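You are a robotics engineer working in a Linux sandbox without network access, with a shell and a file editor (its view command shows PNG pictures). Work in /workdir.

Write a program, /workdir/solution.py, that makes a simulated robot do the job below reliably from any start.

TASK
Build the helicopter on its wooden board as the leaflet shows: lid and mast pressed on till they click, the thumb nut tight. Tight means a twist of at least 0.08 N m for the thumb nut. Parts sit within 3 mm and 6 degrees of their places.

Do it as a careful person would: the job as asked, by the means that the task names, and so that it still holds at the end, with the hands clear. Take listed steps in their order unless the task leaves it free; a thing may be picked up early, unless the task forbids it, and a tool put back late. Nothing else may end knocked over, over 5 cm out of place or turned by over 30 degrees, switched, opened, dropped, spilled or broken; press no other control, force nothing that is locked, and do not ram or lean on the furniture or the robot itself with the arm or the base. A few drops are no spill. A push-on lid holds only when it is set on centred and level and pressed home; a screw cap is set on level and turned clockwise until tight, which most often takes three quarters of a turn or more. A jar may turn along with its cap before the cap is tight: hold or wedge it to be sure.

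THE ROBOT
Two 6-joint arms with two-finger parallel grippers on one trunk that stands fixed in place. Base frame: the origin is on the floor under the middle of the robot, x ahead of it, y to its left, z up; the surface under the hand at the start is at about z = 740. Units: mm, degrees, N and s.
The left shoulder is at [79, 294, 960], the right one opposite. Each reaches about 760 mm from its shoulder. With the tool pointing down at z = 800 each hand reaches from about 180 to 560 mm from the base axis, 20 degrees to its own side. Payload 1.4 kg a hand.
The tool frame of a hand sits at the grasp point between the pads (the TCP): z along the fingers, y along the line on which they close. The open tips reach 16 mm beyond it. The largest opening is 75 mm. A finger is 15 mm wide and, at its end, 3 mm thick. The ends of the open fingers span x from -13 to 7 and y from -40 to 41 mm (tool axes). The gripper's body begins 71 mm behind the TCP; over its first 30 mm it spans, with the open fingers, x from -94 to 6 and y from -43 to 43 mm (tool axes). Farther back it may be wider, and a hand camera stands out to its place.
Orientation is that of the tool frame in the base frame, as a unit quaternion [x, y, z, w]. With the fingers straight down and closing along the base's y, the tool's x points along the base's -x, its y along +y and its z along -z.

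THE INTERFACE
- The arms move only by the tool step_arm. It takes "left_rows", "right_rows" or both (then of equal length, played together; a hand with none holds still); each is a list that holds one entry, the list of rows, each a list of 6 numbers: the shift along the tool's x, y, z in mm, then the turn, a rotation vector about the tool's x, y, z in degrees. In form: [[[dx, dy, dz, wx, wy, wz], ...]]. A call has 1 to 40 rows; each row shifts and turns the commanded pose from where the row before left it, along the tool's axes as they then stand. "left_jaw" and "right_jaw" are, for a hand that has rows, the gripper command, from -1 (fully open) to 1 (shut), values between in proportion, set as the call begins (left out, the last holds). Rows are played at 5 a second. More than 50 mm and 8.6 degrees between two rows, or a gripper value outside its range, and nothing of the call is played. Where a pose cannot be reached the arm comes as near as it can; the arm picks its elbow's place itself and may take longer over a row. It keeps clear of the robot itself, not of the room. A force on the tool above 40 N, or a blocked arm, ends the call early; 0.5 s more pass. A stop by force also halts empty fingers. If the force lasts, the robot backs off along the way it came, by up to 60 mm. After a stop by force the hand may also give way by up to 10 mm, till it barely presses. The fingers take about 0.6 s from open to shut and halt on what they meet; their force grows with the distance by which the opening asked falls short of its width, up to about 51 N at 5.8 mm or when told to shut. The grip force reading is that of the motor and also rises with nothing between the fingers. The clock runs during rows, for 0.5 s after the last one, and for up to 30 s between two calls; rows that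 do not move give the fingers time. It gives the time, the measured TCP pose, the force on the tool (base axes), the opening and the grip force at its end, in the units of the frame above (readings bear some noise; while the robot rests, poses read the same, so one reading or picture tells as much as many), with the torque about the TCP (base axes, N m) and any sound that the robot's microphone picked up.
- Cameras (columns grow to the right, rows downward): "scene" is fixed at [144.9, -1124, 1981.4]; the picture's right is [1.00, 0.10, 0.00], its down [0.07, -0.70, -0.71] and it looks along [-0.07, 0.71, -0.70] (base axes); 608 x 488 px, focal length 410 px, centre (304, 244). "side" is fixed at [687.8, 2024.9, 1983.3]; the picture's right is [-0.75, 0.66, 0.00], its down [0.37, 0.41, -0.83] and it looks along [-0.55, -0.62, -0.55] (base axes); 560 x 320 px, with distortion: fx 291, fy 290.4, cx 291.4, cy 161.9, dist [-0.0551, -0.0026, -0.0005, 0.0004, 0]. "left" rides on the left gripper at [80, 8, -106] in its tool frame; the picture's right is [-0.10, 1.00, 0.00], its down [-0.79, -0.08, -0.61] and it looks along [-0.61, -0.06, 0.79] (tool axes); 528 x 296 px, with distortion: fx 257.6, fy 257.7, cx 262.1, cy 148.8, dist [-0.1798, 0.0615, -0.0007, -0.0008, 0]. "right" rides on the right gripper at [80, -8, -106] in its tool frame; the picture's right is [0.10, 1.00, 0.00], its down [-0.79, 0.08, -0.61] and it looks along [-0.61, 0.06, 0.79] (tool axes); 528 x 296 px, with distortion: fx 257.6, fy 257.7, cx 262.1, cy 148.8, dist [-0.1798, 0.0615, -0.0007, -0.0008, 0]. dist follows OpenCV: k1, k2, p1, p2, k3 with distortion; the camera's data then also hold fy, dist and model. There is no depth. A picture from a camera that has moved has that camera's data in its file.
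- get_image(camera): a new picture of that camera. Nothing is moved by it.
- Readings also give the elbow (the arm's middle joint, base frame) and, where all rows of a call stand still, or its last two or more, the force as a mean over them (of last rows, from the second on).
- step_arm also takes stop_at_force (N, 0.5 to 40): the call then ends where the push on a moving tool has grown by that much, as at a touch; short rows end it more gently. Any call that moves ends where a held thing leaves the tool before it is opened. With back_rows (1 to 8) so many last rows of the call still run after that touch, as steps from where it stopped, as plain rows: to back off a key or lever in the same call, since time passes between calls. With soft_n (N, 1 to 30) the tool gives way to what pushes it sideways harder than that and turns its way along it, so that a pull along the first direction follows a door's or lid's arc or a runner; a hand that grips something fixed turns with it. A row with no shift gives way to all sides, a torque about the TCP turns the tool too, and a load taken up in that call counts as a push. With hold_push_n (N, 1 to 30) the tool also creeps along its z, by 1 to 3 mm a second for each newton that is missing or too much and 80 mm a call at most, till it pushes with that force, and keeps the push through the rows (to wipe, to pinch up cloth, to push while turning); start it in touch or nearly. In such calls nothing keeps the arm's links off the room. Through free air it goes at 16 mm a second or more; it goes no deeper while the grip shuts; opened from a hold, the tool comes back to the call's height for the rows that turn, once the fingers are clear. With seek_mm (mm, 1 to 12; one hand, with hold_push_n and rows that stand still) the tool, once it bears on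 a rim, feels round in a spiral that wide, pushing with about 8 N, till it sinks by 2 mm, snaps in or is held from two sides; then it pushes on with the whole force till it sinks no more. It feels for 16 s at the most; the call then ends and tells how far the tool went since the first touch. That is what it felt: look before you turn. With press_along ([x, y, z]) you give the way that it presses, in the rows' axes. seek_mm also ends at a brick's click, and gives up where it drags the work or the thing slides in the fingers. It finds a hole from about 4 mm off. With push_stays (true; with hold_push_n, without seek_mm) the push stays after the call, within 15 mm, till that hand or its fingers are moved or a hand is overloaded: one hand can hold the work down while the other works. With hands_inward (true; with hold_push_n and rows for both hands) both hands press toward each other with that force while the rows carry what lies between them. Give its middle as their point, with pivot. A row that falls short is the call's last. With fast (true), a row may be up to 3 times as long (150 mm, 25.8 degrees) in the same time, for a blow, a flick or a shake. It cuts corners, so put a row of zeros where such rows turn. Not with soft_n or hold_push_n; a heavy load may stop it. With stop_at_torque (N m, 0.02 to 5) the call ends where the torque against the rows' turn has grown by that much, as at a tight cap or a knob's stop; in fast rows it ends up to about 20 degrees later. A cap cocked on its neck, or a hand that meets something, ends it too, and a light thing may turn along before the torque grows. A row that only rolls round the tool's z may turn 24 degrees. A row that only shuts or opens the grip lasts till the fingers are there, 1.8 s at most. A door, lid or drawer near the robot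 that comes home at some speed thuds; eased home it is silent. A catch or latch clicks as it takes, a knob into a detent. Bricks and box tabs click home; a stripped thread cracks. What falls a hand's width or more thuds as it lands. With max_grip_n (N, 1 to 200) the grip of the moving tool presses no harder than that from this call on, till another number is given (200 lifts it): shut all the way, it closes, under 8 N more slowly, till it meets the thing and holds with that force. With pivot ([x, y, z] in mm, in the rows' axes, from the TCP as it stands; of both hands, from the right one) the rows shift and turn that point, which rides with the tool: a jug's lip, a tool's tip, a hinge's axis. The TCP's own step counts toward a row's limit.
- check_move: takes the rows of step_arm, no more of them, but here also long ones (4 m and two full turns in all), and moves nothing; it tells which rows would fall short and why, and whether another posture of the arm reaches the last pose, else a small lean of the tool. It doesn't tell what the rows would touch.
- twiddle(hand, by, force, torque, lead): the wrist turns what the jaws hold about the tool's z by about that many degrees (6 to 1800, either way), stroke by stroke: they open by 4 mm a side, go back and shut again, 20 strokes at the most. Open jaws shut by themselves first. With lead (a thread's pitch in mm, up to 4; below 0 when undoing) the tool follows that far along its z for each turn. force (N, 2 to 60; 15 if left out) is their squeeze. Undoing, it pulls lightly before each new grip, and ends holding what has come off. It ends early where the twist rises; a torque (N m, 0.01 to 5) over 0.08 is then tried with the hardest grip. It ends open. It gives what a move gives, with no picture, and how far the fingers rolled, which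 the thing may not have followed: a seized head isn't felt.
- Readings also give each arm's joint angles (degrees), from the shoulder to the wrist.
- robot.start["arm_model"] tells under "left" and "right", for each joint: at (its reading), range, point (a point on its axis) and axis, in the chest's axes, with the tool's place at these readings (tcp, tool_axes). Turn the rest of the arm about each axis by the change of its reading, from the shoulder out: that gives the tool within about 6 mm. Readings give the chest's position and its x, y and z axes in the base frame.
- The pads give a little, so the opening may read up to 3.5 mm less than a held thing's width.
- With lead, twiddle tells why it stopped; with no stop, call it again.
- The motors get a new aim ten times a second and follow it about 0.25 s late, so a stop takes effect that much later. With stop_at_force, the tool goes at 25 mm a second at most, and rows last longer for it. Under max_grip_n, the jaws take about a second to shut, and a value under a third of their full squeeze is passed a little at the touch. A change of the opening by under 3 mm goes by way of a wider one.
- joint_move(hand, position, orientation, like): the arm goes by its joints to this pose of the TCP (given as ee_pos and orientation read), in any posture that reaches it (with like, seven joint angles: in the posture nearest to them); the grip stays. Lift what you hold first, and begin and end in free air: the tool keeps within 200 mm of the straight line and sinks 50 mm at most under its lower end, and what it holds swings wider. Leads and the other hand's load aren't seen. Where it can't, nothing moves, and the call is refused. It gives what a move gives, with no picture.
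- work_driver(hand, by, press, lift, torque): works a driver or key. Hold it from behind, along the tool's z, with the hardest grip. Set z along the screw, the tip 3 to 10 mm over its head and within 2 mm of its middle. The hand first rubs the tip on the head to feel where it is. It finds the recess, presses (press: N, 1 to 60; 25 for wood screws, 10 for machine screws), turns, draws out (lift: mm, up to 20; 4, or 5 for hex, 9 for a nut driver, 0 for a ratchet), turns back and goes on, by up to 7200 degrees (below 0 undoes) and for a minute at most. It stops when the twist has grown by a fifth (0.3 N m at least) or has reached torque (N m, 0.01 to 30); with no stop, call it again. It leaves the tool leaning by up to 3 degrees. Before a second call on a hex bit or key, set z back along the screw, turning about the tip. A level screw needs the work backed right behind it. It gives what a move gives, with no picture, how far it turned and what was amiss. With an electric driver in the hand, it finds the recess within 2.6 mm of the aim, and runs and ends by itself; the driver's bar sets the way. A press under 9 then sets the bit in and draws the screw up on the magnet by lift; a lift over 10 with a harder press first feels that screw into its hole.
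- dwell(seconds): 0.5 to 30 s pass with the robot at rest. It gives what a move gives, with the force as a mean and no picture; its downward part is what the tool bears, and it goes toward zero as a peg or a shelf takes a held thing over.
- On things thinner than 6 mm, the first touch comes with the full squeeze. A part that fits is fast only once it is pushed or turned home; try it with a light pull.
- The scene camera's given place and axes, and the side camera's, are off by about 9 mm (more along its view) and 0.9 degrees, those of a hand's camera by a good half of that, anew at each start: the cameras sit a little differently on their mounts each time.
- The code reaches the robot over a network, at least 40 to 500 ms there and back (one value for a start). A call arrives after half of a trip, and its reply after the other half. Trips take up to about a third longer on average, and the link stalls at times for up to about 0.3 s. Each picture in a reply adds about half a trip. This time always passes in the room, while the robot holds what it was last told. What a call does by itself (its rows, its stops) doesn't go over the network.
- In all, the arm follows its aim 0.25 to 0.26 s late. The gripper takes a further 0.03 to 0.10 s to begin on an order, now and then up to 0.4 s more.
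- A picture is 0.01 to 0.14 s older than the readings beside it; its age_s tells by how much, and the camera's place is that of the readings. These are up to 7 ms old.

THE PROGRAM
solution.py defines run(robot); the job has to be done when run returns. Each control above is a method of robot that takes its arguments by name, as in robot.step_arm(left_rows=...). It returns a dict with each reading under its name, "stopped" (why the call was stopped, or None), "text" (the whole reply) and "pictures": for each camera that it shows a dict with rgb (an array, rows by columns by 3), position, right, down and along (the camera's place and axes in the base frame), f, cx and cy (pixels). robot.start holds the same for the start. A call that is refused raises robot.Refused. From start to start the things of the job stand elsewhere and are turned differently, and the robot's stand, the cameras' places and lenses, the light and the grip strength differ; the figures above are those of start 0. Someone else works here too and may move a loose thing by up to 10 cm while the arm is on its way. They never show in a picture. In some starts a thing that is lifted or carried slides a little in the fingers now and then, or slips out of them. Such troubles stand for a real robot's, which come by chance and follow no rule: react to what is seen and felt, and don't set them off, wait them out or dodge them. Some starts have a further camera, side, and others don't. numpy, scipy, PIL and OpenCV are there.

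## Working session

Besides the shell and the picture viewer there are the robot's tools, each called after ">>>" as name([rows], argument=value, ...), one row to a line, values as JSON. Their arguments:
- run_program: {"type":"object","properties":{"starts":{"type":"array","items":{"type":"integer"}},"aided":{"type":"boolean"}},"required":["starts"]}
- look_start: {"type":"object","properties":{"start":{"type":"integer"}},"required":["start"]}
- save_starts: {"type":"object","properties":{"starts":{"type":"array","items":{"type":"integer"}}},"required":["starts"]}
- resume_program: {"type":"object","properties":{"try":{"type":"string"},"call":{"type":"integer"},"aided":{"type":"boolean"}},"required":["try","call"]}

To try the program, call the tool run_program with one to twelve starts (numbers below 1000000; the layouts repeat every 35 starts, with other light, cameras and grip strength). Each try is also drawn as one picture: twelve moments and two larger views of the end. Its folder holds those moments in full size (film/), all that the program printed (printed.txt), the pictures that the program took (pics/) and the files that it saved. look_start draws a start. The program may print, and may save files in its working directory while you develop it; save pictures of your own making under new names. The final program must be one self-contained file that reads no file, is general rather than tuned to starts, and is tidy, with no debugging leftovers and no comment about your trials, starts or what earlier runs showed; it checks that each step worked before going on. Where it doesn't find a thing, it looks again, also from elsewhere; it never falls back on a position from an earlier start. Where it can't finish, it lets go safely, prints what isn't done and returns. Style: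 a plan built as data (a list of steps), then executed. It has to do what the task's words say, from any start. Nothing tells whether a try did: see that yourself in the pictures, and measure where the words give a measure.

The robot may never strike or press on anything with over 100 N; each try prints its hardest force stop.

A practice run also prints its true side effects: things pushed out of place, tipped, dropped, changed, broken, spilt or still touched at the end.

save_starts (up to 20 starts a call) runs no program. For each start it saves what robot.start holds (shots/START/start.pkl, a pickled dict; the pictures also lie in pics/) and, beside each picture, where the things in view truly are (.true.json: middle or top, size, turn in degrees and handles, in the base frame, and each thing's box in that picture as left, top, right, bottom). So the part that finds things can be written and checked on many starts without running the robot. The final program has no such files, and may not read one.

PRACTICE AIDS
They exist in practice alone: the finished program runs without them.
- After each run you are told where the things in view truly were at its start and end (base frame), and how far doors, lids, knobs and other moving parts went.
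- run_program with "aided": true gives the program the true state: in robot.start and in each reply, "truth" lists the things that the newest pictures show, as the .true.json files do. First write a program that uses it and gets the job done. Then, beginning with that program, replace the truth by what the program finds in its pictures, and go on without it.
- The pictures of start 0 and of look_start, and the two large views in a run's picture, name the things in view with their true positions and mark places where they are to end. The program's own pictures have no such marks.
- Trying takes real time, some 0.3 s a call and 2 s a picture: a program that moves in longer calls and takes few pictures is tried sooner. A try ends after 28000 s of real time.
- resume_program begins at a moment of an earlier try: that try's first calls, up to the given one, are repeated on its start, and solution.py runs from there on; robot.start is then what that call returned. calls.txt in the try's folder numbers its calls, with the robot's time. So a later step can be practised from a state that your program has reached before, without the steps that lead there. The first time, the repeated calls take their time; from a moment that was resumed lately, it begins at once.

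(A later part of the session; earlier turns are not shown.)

```bash
cd /workdir; cat src/c_vision.py src/e_kin.py; cat tools/dev.py tools/build.py tools/lay.py
```

```text
# ---------------------------------------------------------------- vision


class View:
    """A picture with its camera's lens and pose."""

    def __init__(self, picture, T, sigma=None):
        self.T, self.sigma = T.copy(), None if sigma is None else np.array(sigma, float)
        self.rgb = np.asarray(picture["rgb"], np.float32)
        self.size = np.array(self.rgb.shape[1::-1])
        self.f = np.array([picture["f"], picture.get("fy", picture["f"])])
        self.centre = np.array([picture["cx"], picture["cy"]]) - 0.5
        self.dist = np.array(picture.get("dist", np.zeros(5)), float)
        smooth = cv2.GaussianBlur(np.sqrt(self.rgb + 12) * 22, (0, 0), 0.6)
        self.slope = [cv2.Sobel(smooth, cv2.CV_32F, *d, scale=1 / 8) for d in ((1, 0), (0, 1))]
        self.grain = max(0.5, float(np.percentile(np.linalg.norm(self.slope[0], axis=2), 30)))
        self.maps = {}
        self.covers = []

    def pixels(self, C):
        """Pixels of points in the camera's frame."""
        x, y = np.moveaxis(C[..., :2] / np.maximum(C[..., 2:], 1e-3), -1, 0)
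        k1, k2, p1, p2, k3 = self.dist
        r = x * x + y * y
        s = np.minimum(r, 2.2)
        k = 1 + s * (k1 + s * (k2 + s * k3))
        u = x * k + 2 * p1 * x * y + p2 * (s + 2 * x * x)
        v = y * k + 2 * p2 * x * y + p1 * (s + 2 * y * y)
        return np.where((r < 4)[..., None], np.stack([u, v], -1) * self.f + self.centre, -1e4)

    def project(self, P):
        return self.pixels(apply(inv(self.T), P))

    def inside(self, uv, margin=2.0):
        return ((uv > margin) & (uv < self.size - 1 - margin)).all(-1)

    def rays(self, uv):
        K = np.array([[self.f[0], 0, self.centre[0]], [0, self.f[1], self.centre[1]], [0, 0, 1]])
        stop = (cv2.TERM_CRITERIA_COUNT, 20, 0)
        xy = cv2.undistortPointsIter(np.reshape(uv, (-1, 1, 2)).astype(float), K, self.dist, None, None, stop)[:, 0]
        return unit(np.c_[xy, np.ones(len(xy))]) @ self.T[:3, :3].T

    def on_plane(self, uv, z):
        D = self.rays(uv)
        return self.T[:3, 3] + D * ((z - self.T[2, 3]) / np.minimum(D[:, 2], -1e-3))[:, None]

    def hidden(self, P, bodies):
        out = np.zeros(len(P), bool)
        for body in list(bodies) + [Body(shape, self.T @ T, grow=grow) for shape, T, grow in self.covers]:
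            back = inv(body.T)
            Q, eye = apply(back, P), apply(back, self.T[:3, 3])
            for solid in body.shape.solids:
                out |= solid.hides(eye, Q, body.grow)
        return out

    def edge_map(self, reach):
        """For eight directions, how clearly an edge runs within that many pixels of each pixel."""
        if reach not in self.maps:
            if reach == 0:
                layers = []
                for a in np.arange(8) * np.pi / 8:
                    across = np.linalg.norm(self.slope[0] * np.cos(a) + self.slope[1] * np.sin(a), axis=2)
                    along = np.linalg.norm(self.slope[1] * np.cos(a) - self.slope[0] * np.sin(a), axis=2)
                    kernel = cv2.warpAffine(np.pad(np.ones((5, 1), np.float32), ((1, 1), (3, 3))),
                                            cv2.getRotationMatrix2D((3, 3), -np.degrees(a), 1), (7, 7))
                    m = np.maximum(cv2.filter2D(across - along, -1, kernel / kernel.sum()) - 0.5 * self.grain, 0)
                    peak = m / np.maximum(cv2.dilate(m, np.ones((3, 3))), 1e-3)
                    layers.append(m / (m + 3 * self.grain) * peak ** 2)
            else:
                disc = cv2.getStructuringElement(cv2.MORPH_ELLIPSE, (2 * reach + 1,) * 2)
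                layers = [cv2.GaussianBlur(cv2.dilate(m, disc), (0, 0), 0.6 * reach) for m in self.edge_map(0)]
            self.maps[reach] = np.array(layers, np.float32)
        return self.maps[reach]


class Edges:
    """The points on a body's edges that a view shows, and how they move with the body."""

    def __init__(self, view, body, others=(), pitch=2.0, margin=2.0):
        s = body.shape
        to_camera = inv(view.T) @ body.T
        sight = unit(apply(inv(to_camera), np.zeros(3)) - s.P)
        a, b = (s.face_a * sight).sum(1), (s.face_b * sight).sum(1)
        index = np.flatnonzero((a * b < 0) | (s.sharp & (np.maximum(a, b) > 0.05)))
        index = index[view.inside(view.pixels(apply(to_camera, s.P[index])), margin)]
        C = apply(to_camera, s.P[index])
        run = (view.pixels(C + 0.1 * s.tangent[index] @ to_camera[:3, :3].T) - view.pixels(C)) / 0.1
        covered = np.cumsum(np.linalg.norm(run, axis=1) * s.length[index]) // pitch
        keep = np.diff(covered, prepend=-1) > 0
        self.whole = int(keep.sum())
        keep[keep] = ~view.hidden(apply(body.T, s.P[index[keep]]), [body] + [o for o in others if o is not body])
        self.view, self.body, self.P, self.thin = view, body, s.P[index[keep]], s.thin[index[keep]]
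        self.normal = unit(run[keep])[:, ::-1] * (1, -1)
        self.update()

    def update(self):
        """Pixels, and their change with a step of the body or of the camera, each in its own axes."""
        to_camera = inv(self.view.T) @ self.body.T
        C = apply(to_camera, self.P)
        self.uv = self.view.pixels(C)
        lens = np.stack([self.view.pixels(C + 0.01 * e) - self.uv for e in np.eye(3)], -1) / 0.01
        moved = lens @ to_camera[:3, :3]
        self.by_body = np.concatenate([moved, np.radians(np.cross(self.P[:, None], moved))], -1)
        self.by_view = -np.concatenate([lens, np.radians(np.cross(C[:, None], lens))], -1)

    def scores(self, uv, reach):
        """Summed edge strength at the points, for a stack of places that they may have."""
        layer = np.round(np.arctan2(self.normal[:, 1], self.normal[:, 0]) * 8 / np.pi).astype(int) % 8
        u, v = np.moveaxis(np.clip(uv + 0.5, 0, self.view.size - 1).astype(int), -1, 0)
        return (self.view.edge_map(reach)[layer, v, u] * self.view.inside(uv, 0)).sum(-1)

    def measure(self, reach):
        """Finds the three clearest edges across each point; keeps where they lie and how clear they are."""
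        s = np.arange(-reach - 1.5, reach + 1.6, 0.5)
        tangent = self.normal[:, ::-1] * (1, -1)
        at = (self.uv[:, None, None] + s[None, :, None, None] * self.normal[:, None, None]
              + np.array([-1.2, 0, 1.2])[None, None, :, None] * tangent[:, None, None]).astype(np.float32)
        at = at.reshape(len(self.P), -1, 2)
        gx, gy = (cv2.remap(g, at, None, cv2.INTER_CUBIC).reshape(len(self.P), len(s), 3, 3).mean(2) for g in self.view.slope)
        nx, ny = self.normal[:, 0, None, None], self.normal[:, 1, None, None]
        across = gx * nx + gy * ny
        groove = np.maximum(across[:, 4:] - across[:, :-4], 0).sum(2) * 0.4
        m = np.where(self.thin[:, None], groove, np.linalg.norm(across[:, 2:-2], axis=2))
        along, s = np.linalg.norm(gy * nx - gx * ny, axis=2)[:, 2:-2], s[2:-2]
        left, mid, right = m[:, :-2], m[:, 1:-1], m[:, 2:]
        clear = np.maximum(mid - along[:, 1:-1] - 0.7 * self.view.grain, 0) * ((mid > left) & (mid >= right))
        offset = s[1:-1] + 0.25 * (right - left) / np.maximum(2 * mid - left - right, 1e-6)
        best = np.argsort(-clear / (1 + (s[1:-1] / reach) ** 2), axis=1)[:, :3]
        clear = np.take_along_axis(clear, best, 1)
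        self.clear = clear / (clear + 3 * self.view.grain)
        self.found = (self.uv * self.normal).sum(1)[:, None] + np.clip(np.take_along_axis(offset, best, 1), -reach, reach)

    def residuals(self, width):
        r = self.found - (self.uv * self.normal).sum(1)[:, None]
        w = self.clear / (1 + (r / width) ** 2) ** 2
        pick = np.arange(len(r)), w.argmax(1)
        return r[pick], w[pick]


def search(view, body, others=(), camera=False, count=3000, spread=1.0):
    """Moves the body (or the camera) to where, within its doubt, the body's edges fit the picture best."""
    mover = view if camera else body
    edges = Edges(view, body, others, pitch=3.0, margin=-10)
    if len(edges.P) > 250:
        edges = Edges(view, body, others, pitch=3.0 * len(edges.P) / 250, margin=-10)
    if len(edges.P) < 6:
        return 0.0
    J = (edges.by_view if camera else edges.by_body) * mover.sigma * spread
    pixels = np.einsum("nij,nik->jk", J, J) / len(J)
    rng = np.random.default_rng(0)
    Z = np.vstack([np.zeros(6), 1.2 * rng.normal(size=(count, 6))])
    for reach, keep in ((3, 60), (2, 30), (1, 12), (1, 4), (0, 1)):
        score = edges.scores(edges.uv + np.einsum("nij,kj->kni", J, Z), reach) / len(J) - 0.004 * (Z * Z).sum(1)
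        Z = Z[np.argsort(-score)[:keep]]
        if keep > 1:
            scatter = np.linalg.cholesky(np.linalg.inv(4 * np.eye(6) + pixels / (0.55 * reach) ** 2))
            Z = np.vstack([Z, np.repeat(Z, 900 // keep, 0) + rng.normal(size=(900 // keep * keep, 6)) @ scatter.T])
    mover.T = mover.T @ step_of(Z[0] * mover.sigma * spread)
    return float(score.max())


def refine(views, bodies, others=(), priors=None, reaches=(3.0, 2.0, 1.5)):
    """Fits all views and bodies that have a doubt to the edges in the pictures, together.

    Leaves on each body its share of edge points that were found (match) and their number (seen), and on each
    of the fitted things the information matrix of the pictures (info).
    """
    free = [x for x in list(views) + list(bodies) if x.sigma is not None]
    slot = {id(x): slice(6 * i, 6 * i + 6) for i, x in enumerate(free)}
    priors = {id(x): T for x, T in priors or ()}
    home = [priors.get(id(x), x.T.copy()) for x in free]
    firm = np.concatenate([1 / np.maximum(x.sigma, 1e-3) ** 2 for x in free] + [np.zeros(0)])
    sets, H = [], np.zeros((len(firm),) * 2)
    for reach in reaches:
        sets = [Edges(v, b, list(bodies) + list(others)) for v in views for b in bodies]
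        sets = [e for e in sets if len(e.P) > 2]
        for e in sets:
            e.measure(reach)
        for width in np.linspace(0.7 * reach, 0.45 * reach, 4) if free else ():
            H, g = np.zeros((len(firm),) * 2), np.zeros(len(firm))
            for e in sets:
                r, w = e.residuals(width)
                J = np.zeros((len(r), len(firm)))
                for x, by in ((e.body, e.by_body), (e.view, e.by_view)):
                    if id(x) in slot:
                        J[:, slot[id(x)]] = np.einsum("ni,nij->nj", e.normal, by)
                H += J.T @ (J * w[:, None])
                g += J.T @ (w * r)
            pull = np.concatenate([gap(x.T, T) for x, T in zip(free, home)])
            d = np.linalg.solve(H + np.diag(firm), g + firm * pull)
            for x in free:
                x.T = x.T @ step_of(d[slot[id(x)]])
            for e in sets:
                e.update()
    for x in list(views) + list(bodies):
        weights = [e.residuals(1.0)[1] for e in sets if x is e.view or x is e.body]
        x.seen = sum(map(len, weights))
        x.match = sum(w.sum() for w in weights) / max(x.seen, 1)
        if id(x) in slot:
            x.info = H[slot[id(x)], slot[id(x)]]
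    return sets


# ---------------------------------------------------------------- kinematics

JOINTS = [0, 1, 3, 4, 5, 6]
SQUARE = np.array([0.0, 0.0, 90.0, 90.0, 90.0, 0.0])


class Chain:
    """An arm's joints as the readings tell them."""

    def __init__(self, start, hand):
        model = start["arm_model"][hand]
        chest = pose(start["chest position"], np.array(start["chest axes"]).T)
        self.zero = np.array(model["at"])[JOINTS]
        self.low, self.high = np.array(model["range"])[JOINTS].T
        self.point = apply(chest, np.array(model["point"])[JOINTS])
        self.axis = unit(np.array(model["axis"])[JOINTS] @ chest[:3, :3].T)
        self.tool = chest @ pose(model["tcp"], Rotation.from_matrix(np.array(model["tool_axes"]).T).as_matrix())
        self.tool, self.point, self.axis = self.forward(SQUARE)
        self.zero = SQUARE
        self.wrist = np.r_[self.point[5, :2], self.point[4, 2]]
        self.wrist_in_tool = apply(inv(self.tool), self.wrist)

    def forward(self, q):
        """The tool's pose, and each joint's place and axis."""
        R, p, points, axes = np.eye(3), np.zeros(3), [], []
        for point, axis, angle in zip(self.point, self.axis, q - self.zero):
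            points.append(R @ point + p)
            axes.append(R @ axis)
            R = R @ turn(axis * angle)
            p = points[-1] - R @ point
        return pose(p, R) @ self.tool, np.array(points), np.array(axes)

    def inverse(self, T):
        """Joint angles for a tool pose, elbow up, or None where the arm is too short."""
        def heading(v):
            return np.degrees(np.arctan2(v[0], v[2]))

        P, A = self.point, self.axis
        wrist = apply(T, self.wrist_in_tool) - P[0]
        swing = np.degrees(np.arctan2(wrist[1], wrist[0]))
        back = turn((0, 0, -swing))
        R = back @ T[:3, :3] @ self.tool[:3, :3].T
        side = np.degrees(np.arcsin(np.clip(-R[1, 2], -1, 1)))
        pitch = heading(R[:, 2])
        roll = yaw_of((turn((0, pitch, 0)) @ turn((side, 0, 0))).T @ R)
        span = (back @ wrist + P[0] - turn((0, pitch, 0)) @ (self.wrist - P[3]) - P[1]) * (1, 0, 1)
        upper, fore = P[2] - P[1], P[3] - P[2]
        a, b, c = norm(upper), norm(fore), norm(span)
        if not abs(a - b) < c < a + b:
            return None
        shoulder = heading(span) - np.degrees(np.arccos((a * a + c * c - b * b) / (2 * a * c))) - heading(upper)
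        elbow = np.degrees(np.arccos((c * c - a * a - b * b) / (2 * a * b))) - heading(fore) + heading(upper)
        turns = [swing * A[0, 2], shoulder, elbow, pitch - shoulder - elbow, side * A[4, 0], roll * A[5, 2]]
        return SQUARE + wrap(np.array(turns))

    def margin(self, q):
        """Degrees left to the nearest end of a joint's travel; the elbow's ends where the arm is straight."""
        return min((q - self.low).min(), (self.high - q).min(), q[2] - 14)


def rows_along(poses, mm=40.0, degrees=8.0):
    """The rows that lead through a list of poses."""
    rows = []
    for A, B in zip(poses, poses[1:]):
        d = gap(A, B)
        n = int(max(1, np.ceil(norm(d[:3]) / mm), np.ceil(norm(d[3:]) / degrees)))
        rows += [gap(blend(A, B, k / n), blend(A, B, (k + 1) / n)).tolist() for k in range(n)]
    return rows


import sys,glob,pickle,json,os,time
sys.path.insert(0,'/workdir/tools')
_src=''.join(open(f).read() for f in sorted(glob.glob('/workdir/src/*.py')))
open('/workdir/tmp/_all.py','w').write(_src)
exec(compile(_src,'/workdir/tmp/_all.py','exec'))
from mont import montage
from lay import things
np.set_printoptions(precision=2,suppress=True,linewidth=200)
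def camT(p): return pose(p['position'],Rotation.from_matrix(np.c_[p['right'],p['down'],p['along']]).as_matrix())
def overlay(view,bodies,others=(),scale=3,crop=None,gam=0.7,pad=15,size=None):
    E=[Edges(view,b,list(bodies)+list(others),pitch=2.0) for b in bodies]
    im=(255*(view.rgb[:,:,::-1]/255)**gam).astype(np.uint8)
    x0=y0=0
    if crop is True:
        uv=np.vstack([e.uv for e in E])
        if len(uv)==0: uv=np.array([[0,0],[500,290]])
        lo=np.maximum(uv.min(0)-pad,0).astype(int); hi=np.minimum(uv.max(0)+pad,view.size).astype(int); crop=(*lo,*hi)
    if crop: x0,y0,x1,y1=crop; im=im[y0:y1,x0:x1]
    if size: scale=min(size[0]/im.shape[1],size[1]/im.shape[0])
    im=cv2.resize(im,None,fx=scale,fy=scale,interpolation=cv2.INTER_CUBIC)
    cols=[(0,0,255),(0,255,0),(255,0,255),(255,255,0),(0,255,255),(255,0,0)]
    for k,e in enumerate(E):
        for u,v in (e.uv-(x0,y0)+0.5)*scale-0.5: cv2.circle(im,(int(u*16),int(v*16)),12,cols[k%6],-1,cv2.LINE_AA,4)
    return im
def shapefit(make,p0,items,iters=6,free=None,verbose=True,sig=3.0):
    """items: list of (views,bodies(list; first use the fitted shape),others). Joint Gauss-Newton on shape parameters and poses."""
    p=dict(p0); free=free or list(p)
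    for it in range(iters):
        S=make(**p); reach=3.0 if it<iters-3 else 1.5
        dS=[]
        for k in free:
            S2=make(**{**p,k:p[k]+0.01}); dS.append(S2)
        from scipy.spatial import cKDTree
        tr=cKDTree(np.c_[S.P,np.abs(S.tangent)])
        dP=[]
        for S2 in dS:
            dd,j=cKDTree(np.c_[S2.P,np.abs(S2.tangent)]).query(np.c_[S.P,np.abs(S.tangent)])
            d=(S2.P[j]-S.P); d-=S.tangent*(d*S.tangent).sum(1,keepdims=True); d[np.linalg.norm(d,axis=1)>0.05]=0
            dP.append(d/0.01)
        dP=np.stack(dP,-1); tr=cKDTree(S.P)
        n=len(free); Hs=np.eye(n)/sig**2; gs=np.array([(p0[k]-p[k]) for k in free])/sig**2
        for views,bodies,others in items:
            for b in bodies:
                if getattr(b,'fit',False): b.shape=S
            fr=[x for x in views+bodies if x.sigma is not None]
            for x in fr:
                if not hasattr(x,'home'): x.home=x.T.copy()
            sets=refine(views,bodies,others,priors=[(x,x.home) for x in fr],reaches=(reach,))
            N=n+6*len(fr); H=np.zeros((N,N)); g=np.zeros(N)
            for i,x in enumerate(fr):
                f=1/np.maximum(x.sigma,1e-3)**2; s=slice(n+6*i,n+6*i+6); H[s,s]+=np.diag(f); g[s]+=f*gap(x.T,x.home)
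            for e in sets:
                r,w=e.residuals(0.5*reach); J=np.zeros((len(r),N))
                for i,x in enumerate(fr):
                    if x is e.body: J[:,n+6*i:n+6*i+6]=np.einsum('ni,nij->nj',e.normal,e.by_body)
                    if x is e.view: J[:,n+6*i:n+6*i+6]=np.einsum('ni,nij->nj',e.normal,e.by_view)
                if e.body.shape is S:
                    J[:,:n]=np.einsum('ni,nij,njk->nk',e.normal,e.by_body[:,:,:3],dP[tr.query(e.P)[1]])
                H+=J.T@(J*w[:,None]); g+=J.T@(w*r)
            if fr:
                X=np.linalg.solve(H[n:,n:],np.c_[H[n:,:n],g[n:]])
                Hs+=H[:n,:n]-H[:n,n:]@X[:,:n]; gs+=g[:n]-H[:n,n:]@X[:,n]
            else: Hs+=H; gs+=g
        d=np.linalg.solve(Hs,gs)*1.3
        for k,v in zip(free,d): p[k]+=v
    sd=np.sqrt(np.diag(np.linalg.inv(Hs)))
    if verbose: print(' '.join(f'{k}={p[k]:.2f}({s:.2f})' for k,s in zip(free,sd)))
    return p
import sys,glob
files=sorted(glob.glob('/workdir/src/*.py'))
src=''.join(open(f).read() for f in files).rstrip()+'\n'
for f in sys.argv[1:]: src+='\n\n'+open(f).read()
open('/workdir/solution.py','w').write(src)
compile(src,'solution.py','exec'); print(len(src.splitlines()),'lines')
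import json,pickle,glob,numpy as np
def things(s):
    out={}
    for f in glob.glob(f'/workdir/shots/{s}/pics/*.true.json'):
        for t in json.load(open(f))['things']:
            out[(t['name'],tuple(t['centre']))]=t
    return list(out.values())
if __name__=='__main__':
  for s in range(35):
    T=things(s)
    st=pickle.load(open(f'/workdir/shots/{s}/start.pkl','rb'))
    def f(t):
        c=np.array(t['centre'][:2]); dl=np.hypot(*(c-[60,300])); dr=np.hypot(*(c-[60,-300]))
        nm=t['name'].split()[-1] if 'rotor' not in t['name'] else t['name'].replace('rotor','').strip()
        return f"{nm} {c[0]:.0f},{c[1]:.0f},{t['yaw']:.0f}({'L' if dl<dr else 'R'}{min(dl,dr):.0f})"
    print(s,len(st['pictures']),' '.join(f(t) for t in sorted(T,key=lambda t:t['name']) if t['name']!='landing leg'))
  print({t['name']:(t['size'],t['foot_top_z']) for s in range(35) for t in things(s)})
```

```bash
cd /workdir; cat tmp/explore.py; cat tmp/kc.py
```

```text
import pickle
def run(robot):
    st=robot.start
    rd=lambda r,h: pose(r[h+'_ee_pos'],Rotation.from_quat(r[h+'_orientation']).as_matrix())
    cmd={h:rd(st,h) for h in ('left','right')}
    B=np.array([t['centre'] for t in st['truth'] if t['name']=='build board'][0])
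    log=[]
    def go(h,T,name=None,pic=None,mm=40,**kw):
        r=robot.step_arm(**{h+'_rows':[rows_along([cmd[h],T],mm)]},**kw)
        cmd[h]=T; r.pop('truth',None)
        if r['stopped']: print(name,h,np.round(T[:3,3]),r[h+'_ee_pos'],r['stopped'])
        if name: log.append(dict(h=h,name=name,cmd=T,r=r,p=robot.get_image(camera=pic)['pictures'][pic] if pic else None,pic=pic))
        return r
    def tool(p,yaw,tilt): return pose(p,turn((0,0,yaw))@turn((0,-tilt,0))@DOWN)
    go('left',tool([250,450,980],30,0))
    az=np.degrees(np.arctan2(B[1]+300,B[0]-60)); d=turn((0,0,az))
    T0=tool(B+[0,0,85]-d[:,0]*0,az,10)
    go('right',shifted(T0,(0,0,100))); go('right',T0)
    for i in range(8): go('right',T0,'zero')
    seq=np.r_[np.arange(0,4,.8),np.arange(4,-4,-.8),np.arange(-4,.1,.8)]
    for ax,nm in ((1,'lat'),(0,'rad'),(2,'ver')):
        for k,s in enumerate(seq): go('right',shifted(T0,d[:,ax]*s),nm,'right' if ax==1 or k%2==0 else None)
    T1=tool(B+[-75,-10,30],az,10)
    go('right',shifted(T1,(0,0,60)),right_jaw=1)
    go('right',T1,'above')
    r=go('right',shifted(T1,(0,0,-45)),'touch',mm=3,stop_at_force=6); print(r['text'])
    cmd['right']=T2=rd(r,'right')
    go('right',T2,'rest'); go('right',shifted(T2,(0,0,10)),'up');
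    for z in (5,2,0,-2,-4,-6,-9,-12,-16,-20,-25,-30,-20,-10,0,10): 
        r=go('right',shifted(T2,(0,0,z)),'press','right' if z in (0,-12,-30) else None)
        if r['stopped']: cmd['right']=rd(r,'right')
    go('right',T2)
    r=robot.step_arm(right_rows=[[[0]*6]*10],hold_push_n=15); print(r['text']); r.pop('truth'); log.append(dict(h='right',name='hold',cmd=T2,r=r))
    cmd['right']=T3=rd(r,'right')
    go('right',T3,'rest'); go('right',shifted(T3,(0,0,15)),'up')
    go('right',tool([330,-100,960],0,0),right_jaw=-0.2)
    go('left',tool([330,130,990],-30,20)); go('left',tool([330,-15,1000],-70,50))
    for yaw,tilt in ((-45,0),(0,0),(45,0),(90,0),(130,0),(90,60),(20,40)):
        go('right',tool([350,-130,960],yaw,tilt),'side','left')
    go('right',tool([300,-300,960],0,0))
    pickle.dump(dict(log=log,B=B,start=st),open('log.pkl','wb'))
import sys; sys.path.insert(0,'tools')
from dev import *
from base import Kin
out=pickle.load(open('tmp/cal.pkl','rb'))
IDX=[0,1,3,4,5,6]
def feats(K,d,h):
    q=np.array(d['r'][h+'_joint angles'])[IDX]
    T,J,P=K.fk(q,True); A=J[3:].T
    C=d['home']; R=C[:3,:3]
    Jc=np.vstack([R.T@np.radians(np.cross(A,C[:3,3]-P)).T,R.T@A.T])  # per degree
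    # gravity torques
    ms=[((P[1]+P[2])/2,1.2,1),((P[2]+P[3])/2,1.0,2),(P[4],0.4,3),(P[5],0.4,4),(apply(T,[-43,0,-90]),0.7,5)]
    tau=np.array([sum(np.cross(c-P[i],[0,0,-9.81*m])@A[i]/1000 for c,m,l in ms if l>=i) for i in range(6)])
    return q,Jc,tau,A,P
def design(K,d,h,model):
    q,Jc,tau,A,P=feats(K,d,h)
    cols=[np.eye(6)]; sig=[[4,4,4,.5,.5,.5]]
    cols.append(Jc); sig.append([1,1,1,3,3,3])
    R=d['home'][:3,:3]
    if 'c' in model: cols.append(Jc[:,1:5]*tau[1:5]); sig.append([.3,.3,2,2])
    if 'b' in model: cols.append(Jc[:,3:5]*np.tanh(tau[3:5]/0.1)); sig.append([1,1])
    if 's' in model:
        cols.append(Jc*np.radians(q-[20,30,90,40,90,0])); sig.append([1]*6)
    if 'q' in model:
        cols.append(Jc*np.radians(q-[20,30,90,40,90,0])**2); sig.append([1]*6)
    if 'h' in model:
        for k in (1,2):
            cols.append(Jc*np.sin(k*np.radians(q))); sig.append([1]*6);cols.append(Jc*np.cos(k*np.radians(q))); sig.append([1]*6)
    if 'w' in model:
        cols.append(np.vstack([R.T,np.zeros((3,3))])); sig.append([3,3,3])
        cols.append(np.vstack([R.T@np.radians(np.cross(np.eye(3),d['home'][:3,3]-P[0])).T,R.T])[:,:2]); sig.append([.5,.5])
    if 'g' in model:
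        for i in range(1,6):
            u=unit(np.cross(A[i],P[i]-P[i-1]+[0.1,0.2,0.3])) ; w=np.cross(A[i],u)
            for a in (u,w):
                cols.append(np.r_[R.T@np.radians(np.cross(a,d['home'][:3,3]-P[i])),R.T@a][:,None]); sig.append([.5])
                cols.append(np.r_[R.T@a,0,0,0][:,None]); sig.append([1.5])
    return np.hstack(cols),np.concatenate(sig)
```

```bash
cd /workdir; cat > tmp/t1.py <<'EOF'
import sys; sys.path.insert(0,'tools')
from dev import *
L=pickle.load(open('runs/007_start5/log.pkl','rb'))
ims=[l['p']['rgb'][:,:,::-1] for l in L['log'] if l['name']=='side']
print(len(ims))
ims=[cv2.resize(i,None,fx=1.6,fy=1.6,interpolation=cv2.INTER_CUBIC) for i in ims]
ims.append(np.zeros_like(ims[0]))
cv2.imwrite('tmp/m.png',np.vstack([np.hstack(ims[i:i+2]) for i in range(0,8,2)]))
EOF
python tmp/t1.py; cat tools/mont.py; ls start0/pics runs/004_start0/pics | head -40
```

```text
7
import sys, cv2, numpy as np
def montage(files, out, cols=2, scale=1.0, labels=None):
    ims=[]
    for i,f in enumerate(files):
        im=cv2.imread(f) if isinstance(f,str) else f
        im=cv2.resize(im,None,fx=scale,fy=scale,interpolation=cv2.INTER_CUBIC if scale>1 else cv2.INTER_AREA)
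        lab = labels[i] if labels else (f.split('/')[-1] if isinstance(f,str) else str(i))
        cv2.putText(im,lab,(4,14),0,0.45,(0,255,255),1)
        ims.append(im)
    h=max(i.shape[0] for i in ims); w=max(i.shape[1] for i in ims)
    rows=(len(ims)+cols-1)//cols
    M=np.zeros((rows*h,cols*w,3),np.uint8)
    for k,im in enumerate(ims):
        r,c=divmod(k,cols); M[r*h:r*h+im.shape[0],c*w:c*w+im.shape[1]]=im
    cv2.imwrite(out,M)
if __name__=='__main__':
    montage(sys.argv[4:],sys.argv[1],int(sys.argv[2]),float(sys.argv[3]))
runs/004_start0/pics:
000_left.json
000_left.png
000_right.json
000_right.png
000_scene.json
000_scene.png
000_side.json
000_side.png
002_right.json
002_right.png
005_right.json
005_right.png
007_right.json
007_right.png
009_right.json
009_right.png
012_right.json
012_right.png
014_right.json
014_right.png
018_left.json
018_left.png
021_left.json
021_left.png
023_left.json
023_left.png
025_left.json
025_left.png
028_left.json
028_left.png
030_left.json
030_left.png

start0/pics:
000_left.json
000_left.png
000_right.json
000_right.png
000_scene.json
```

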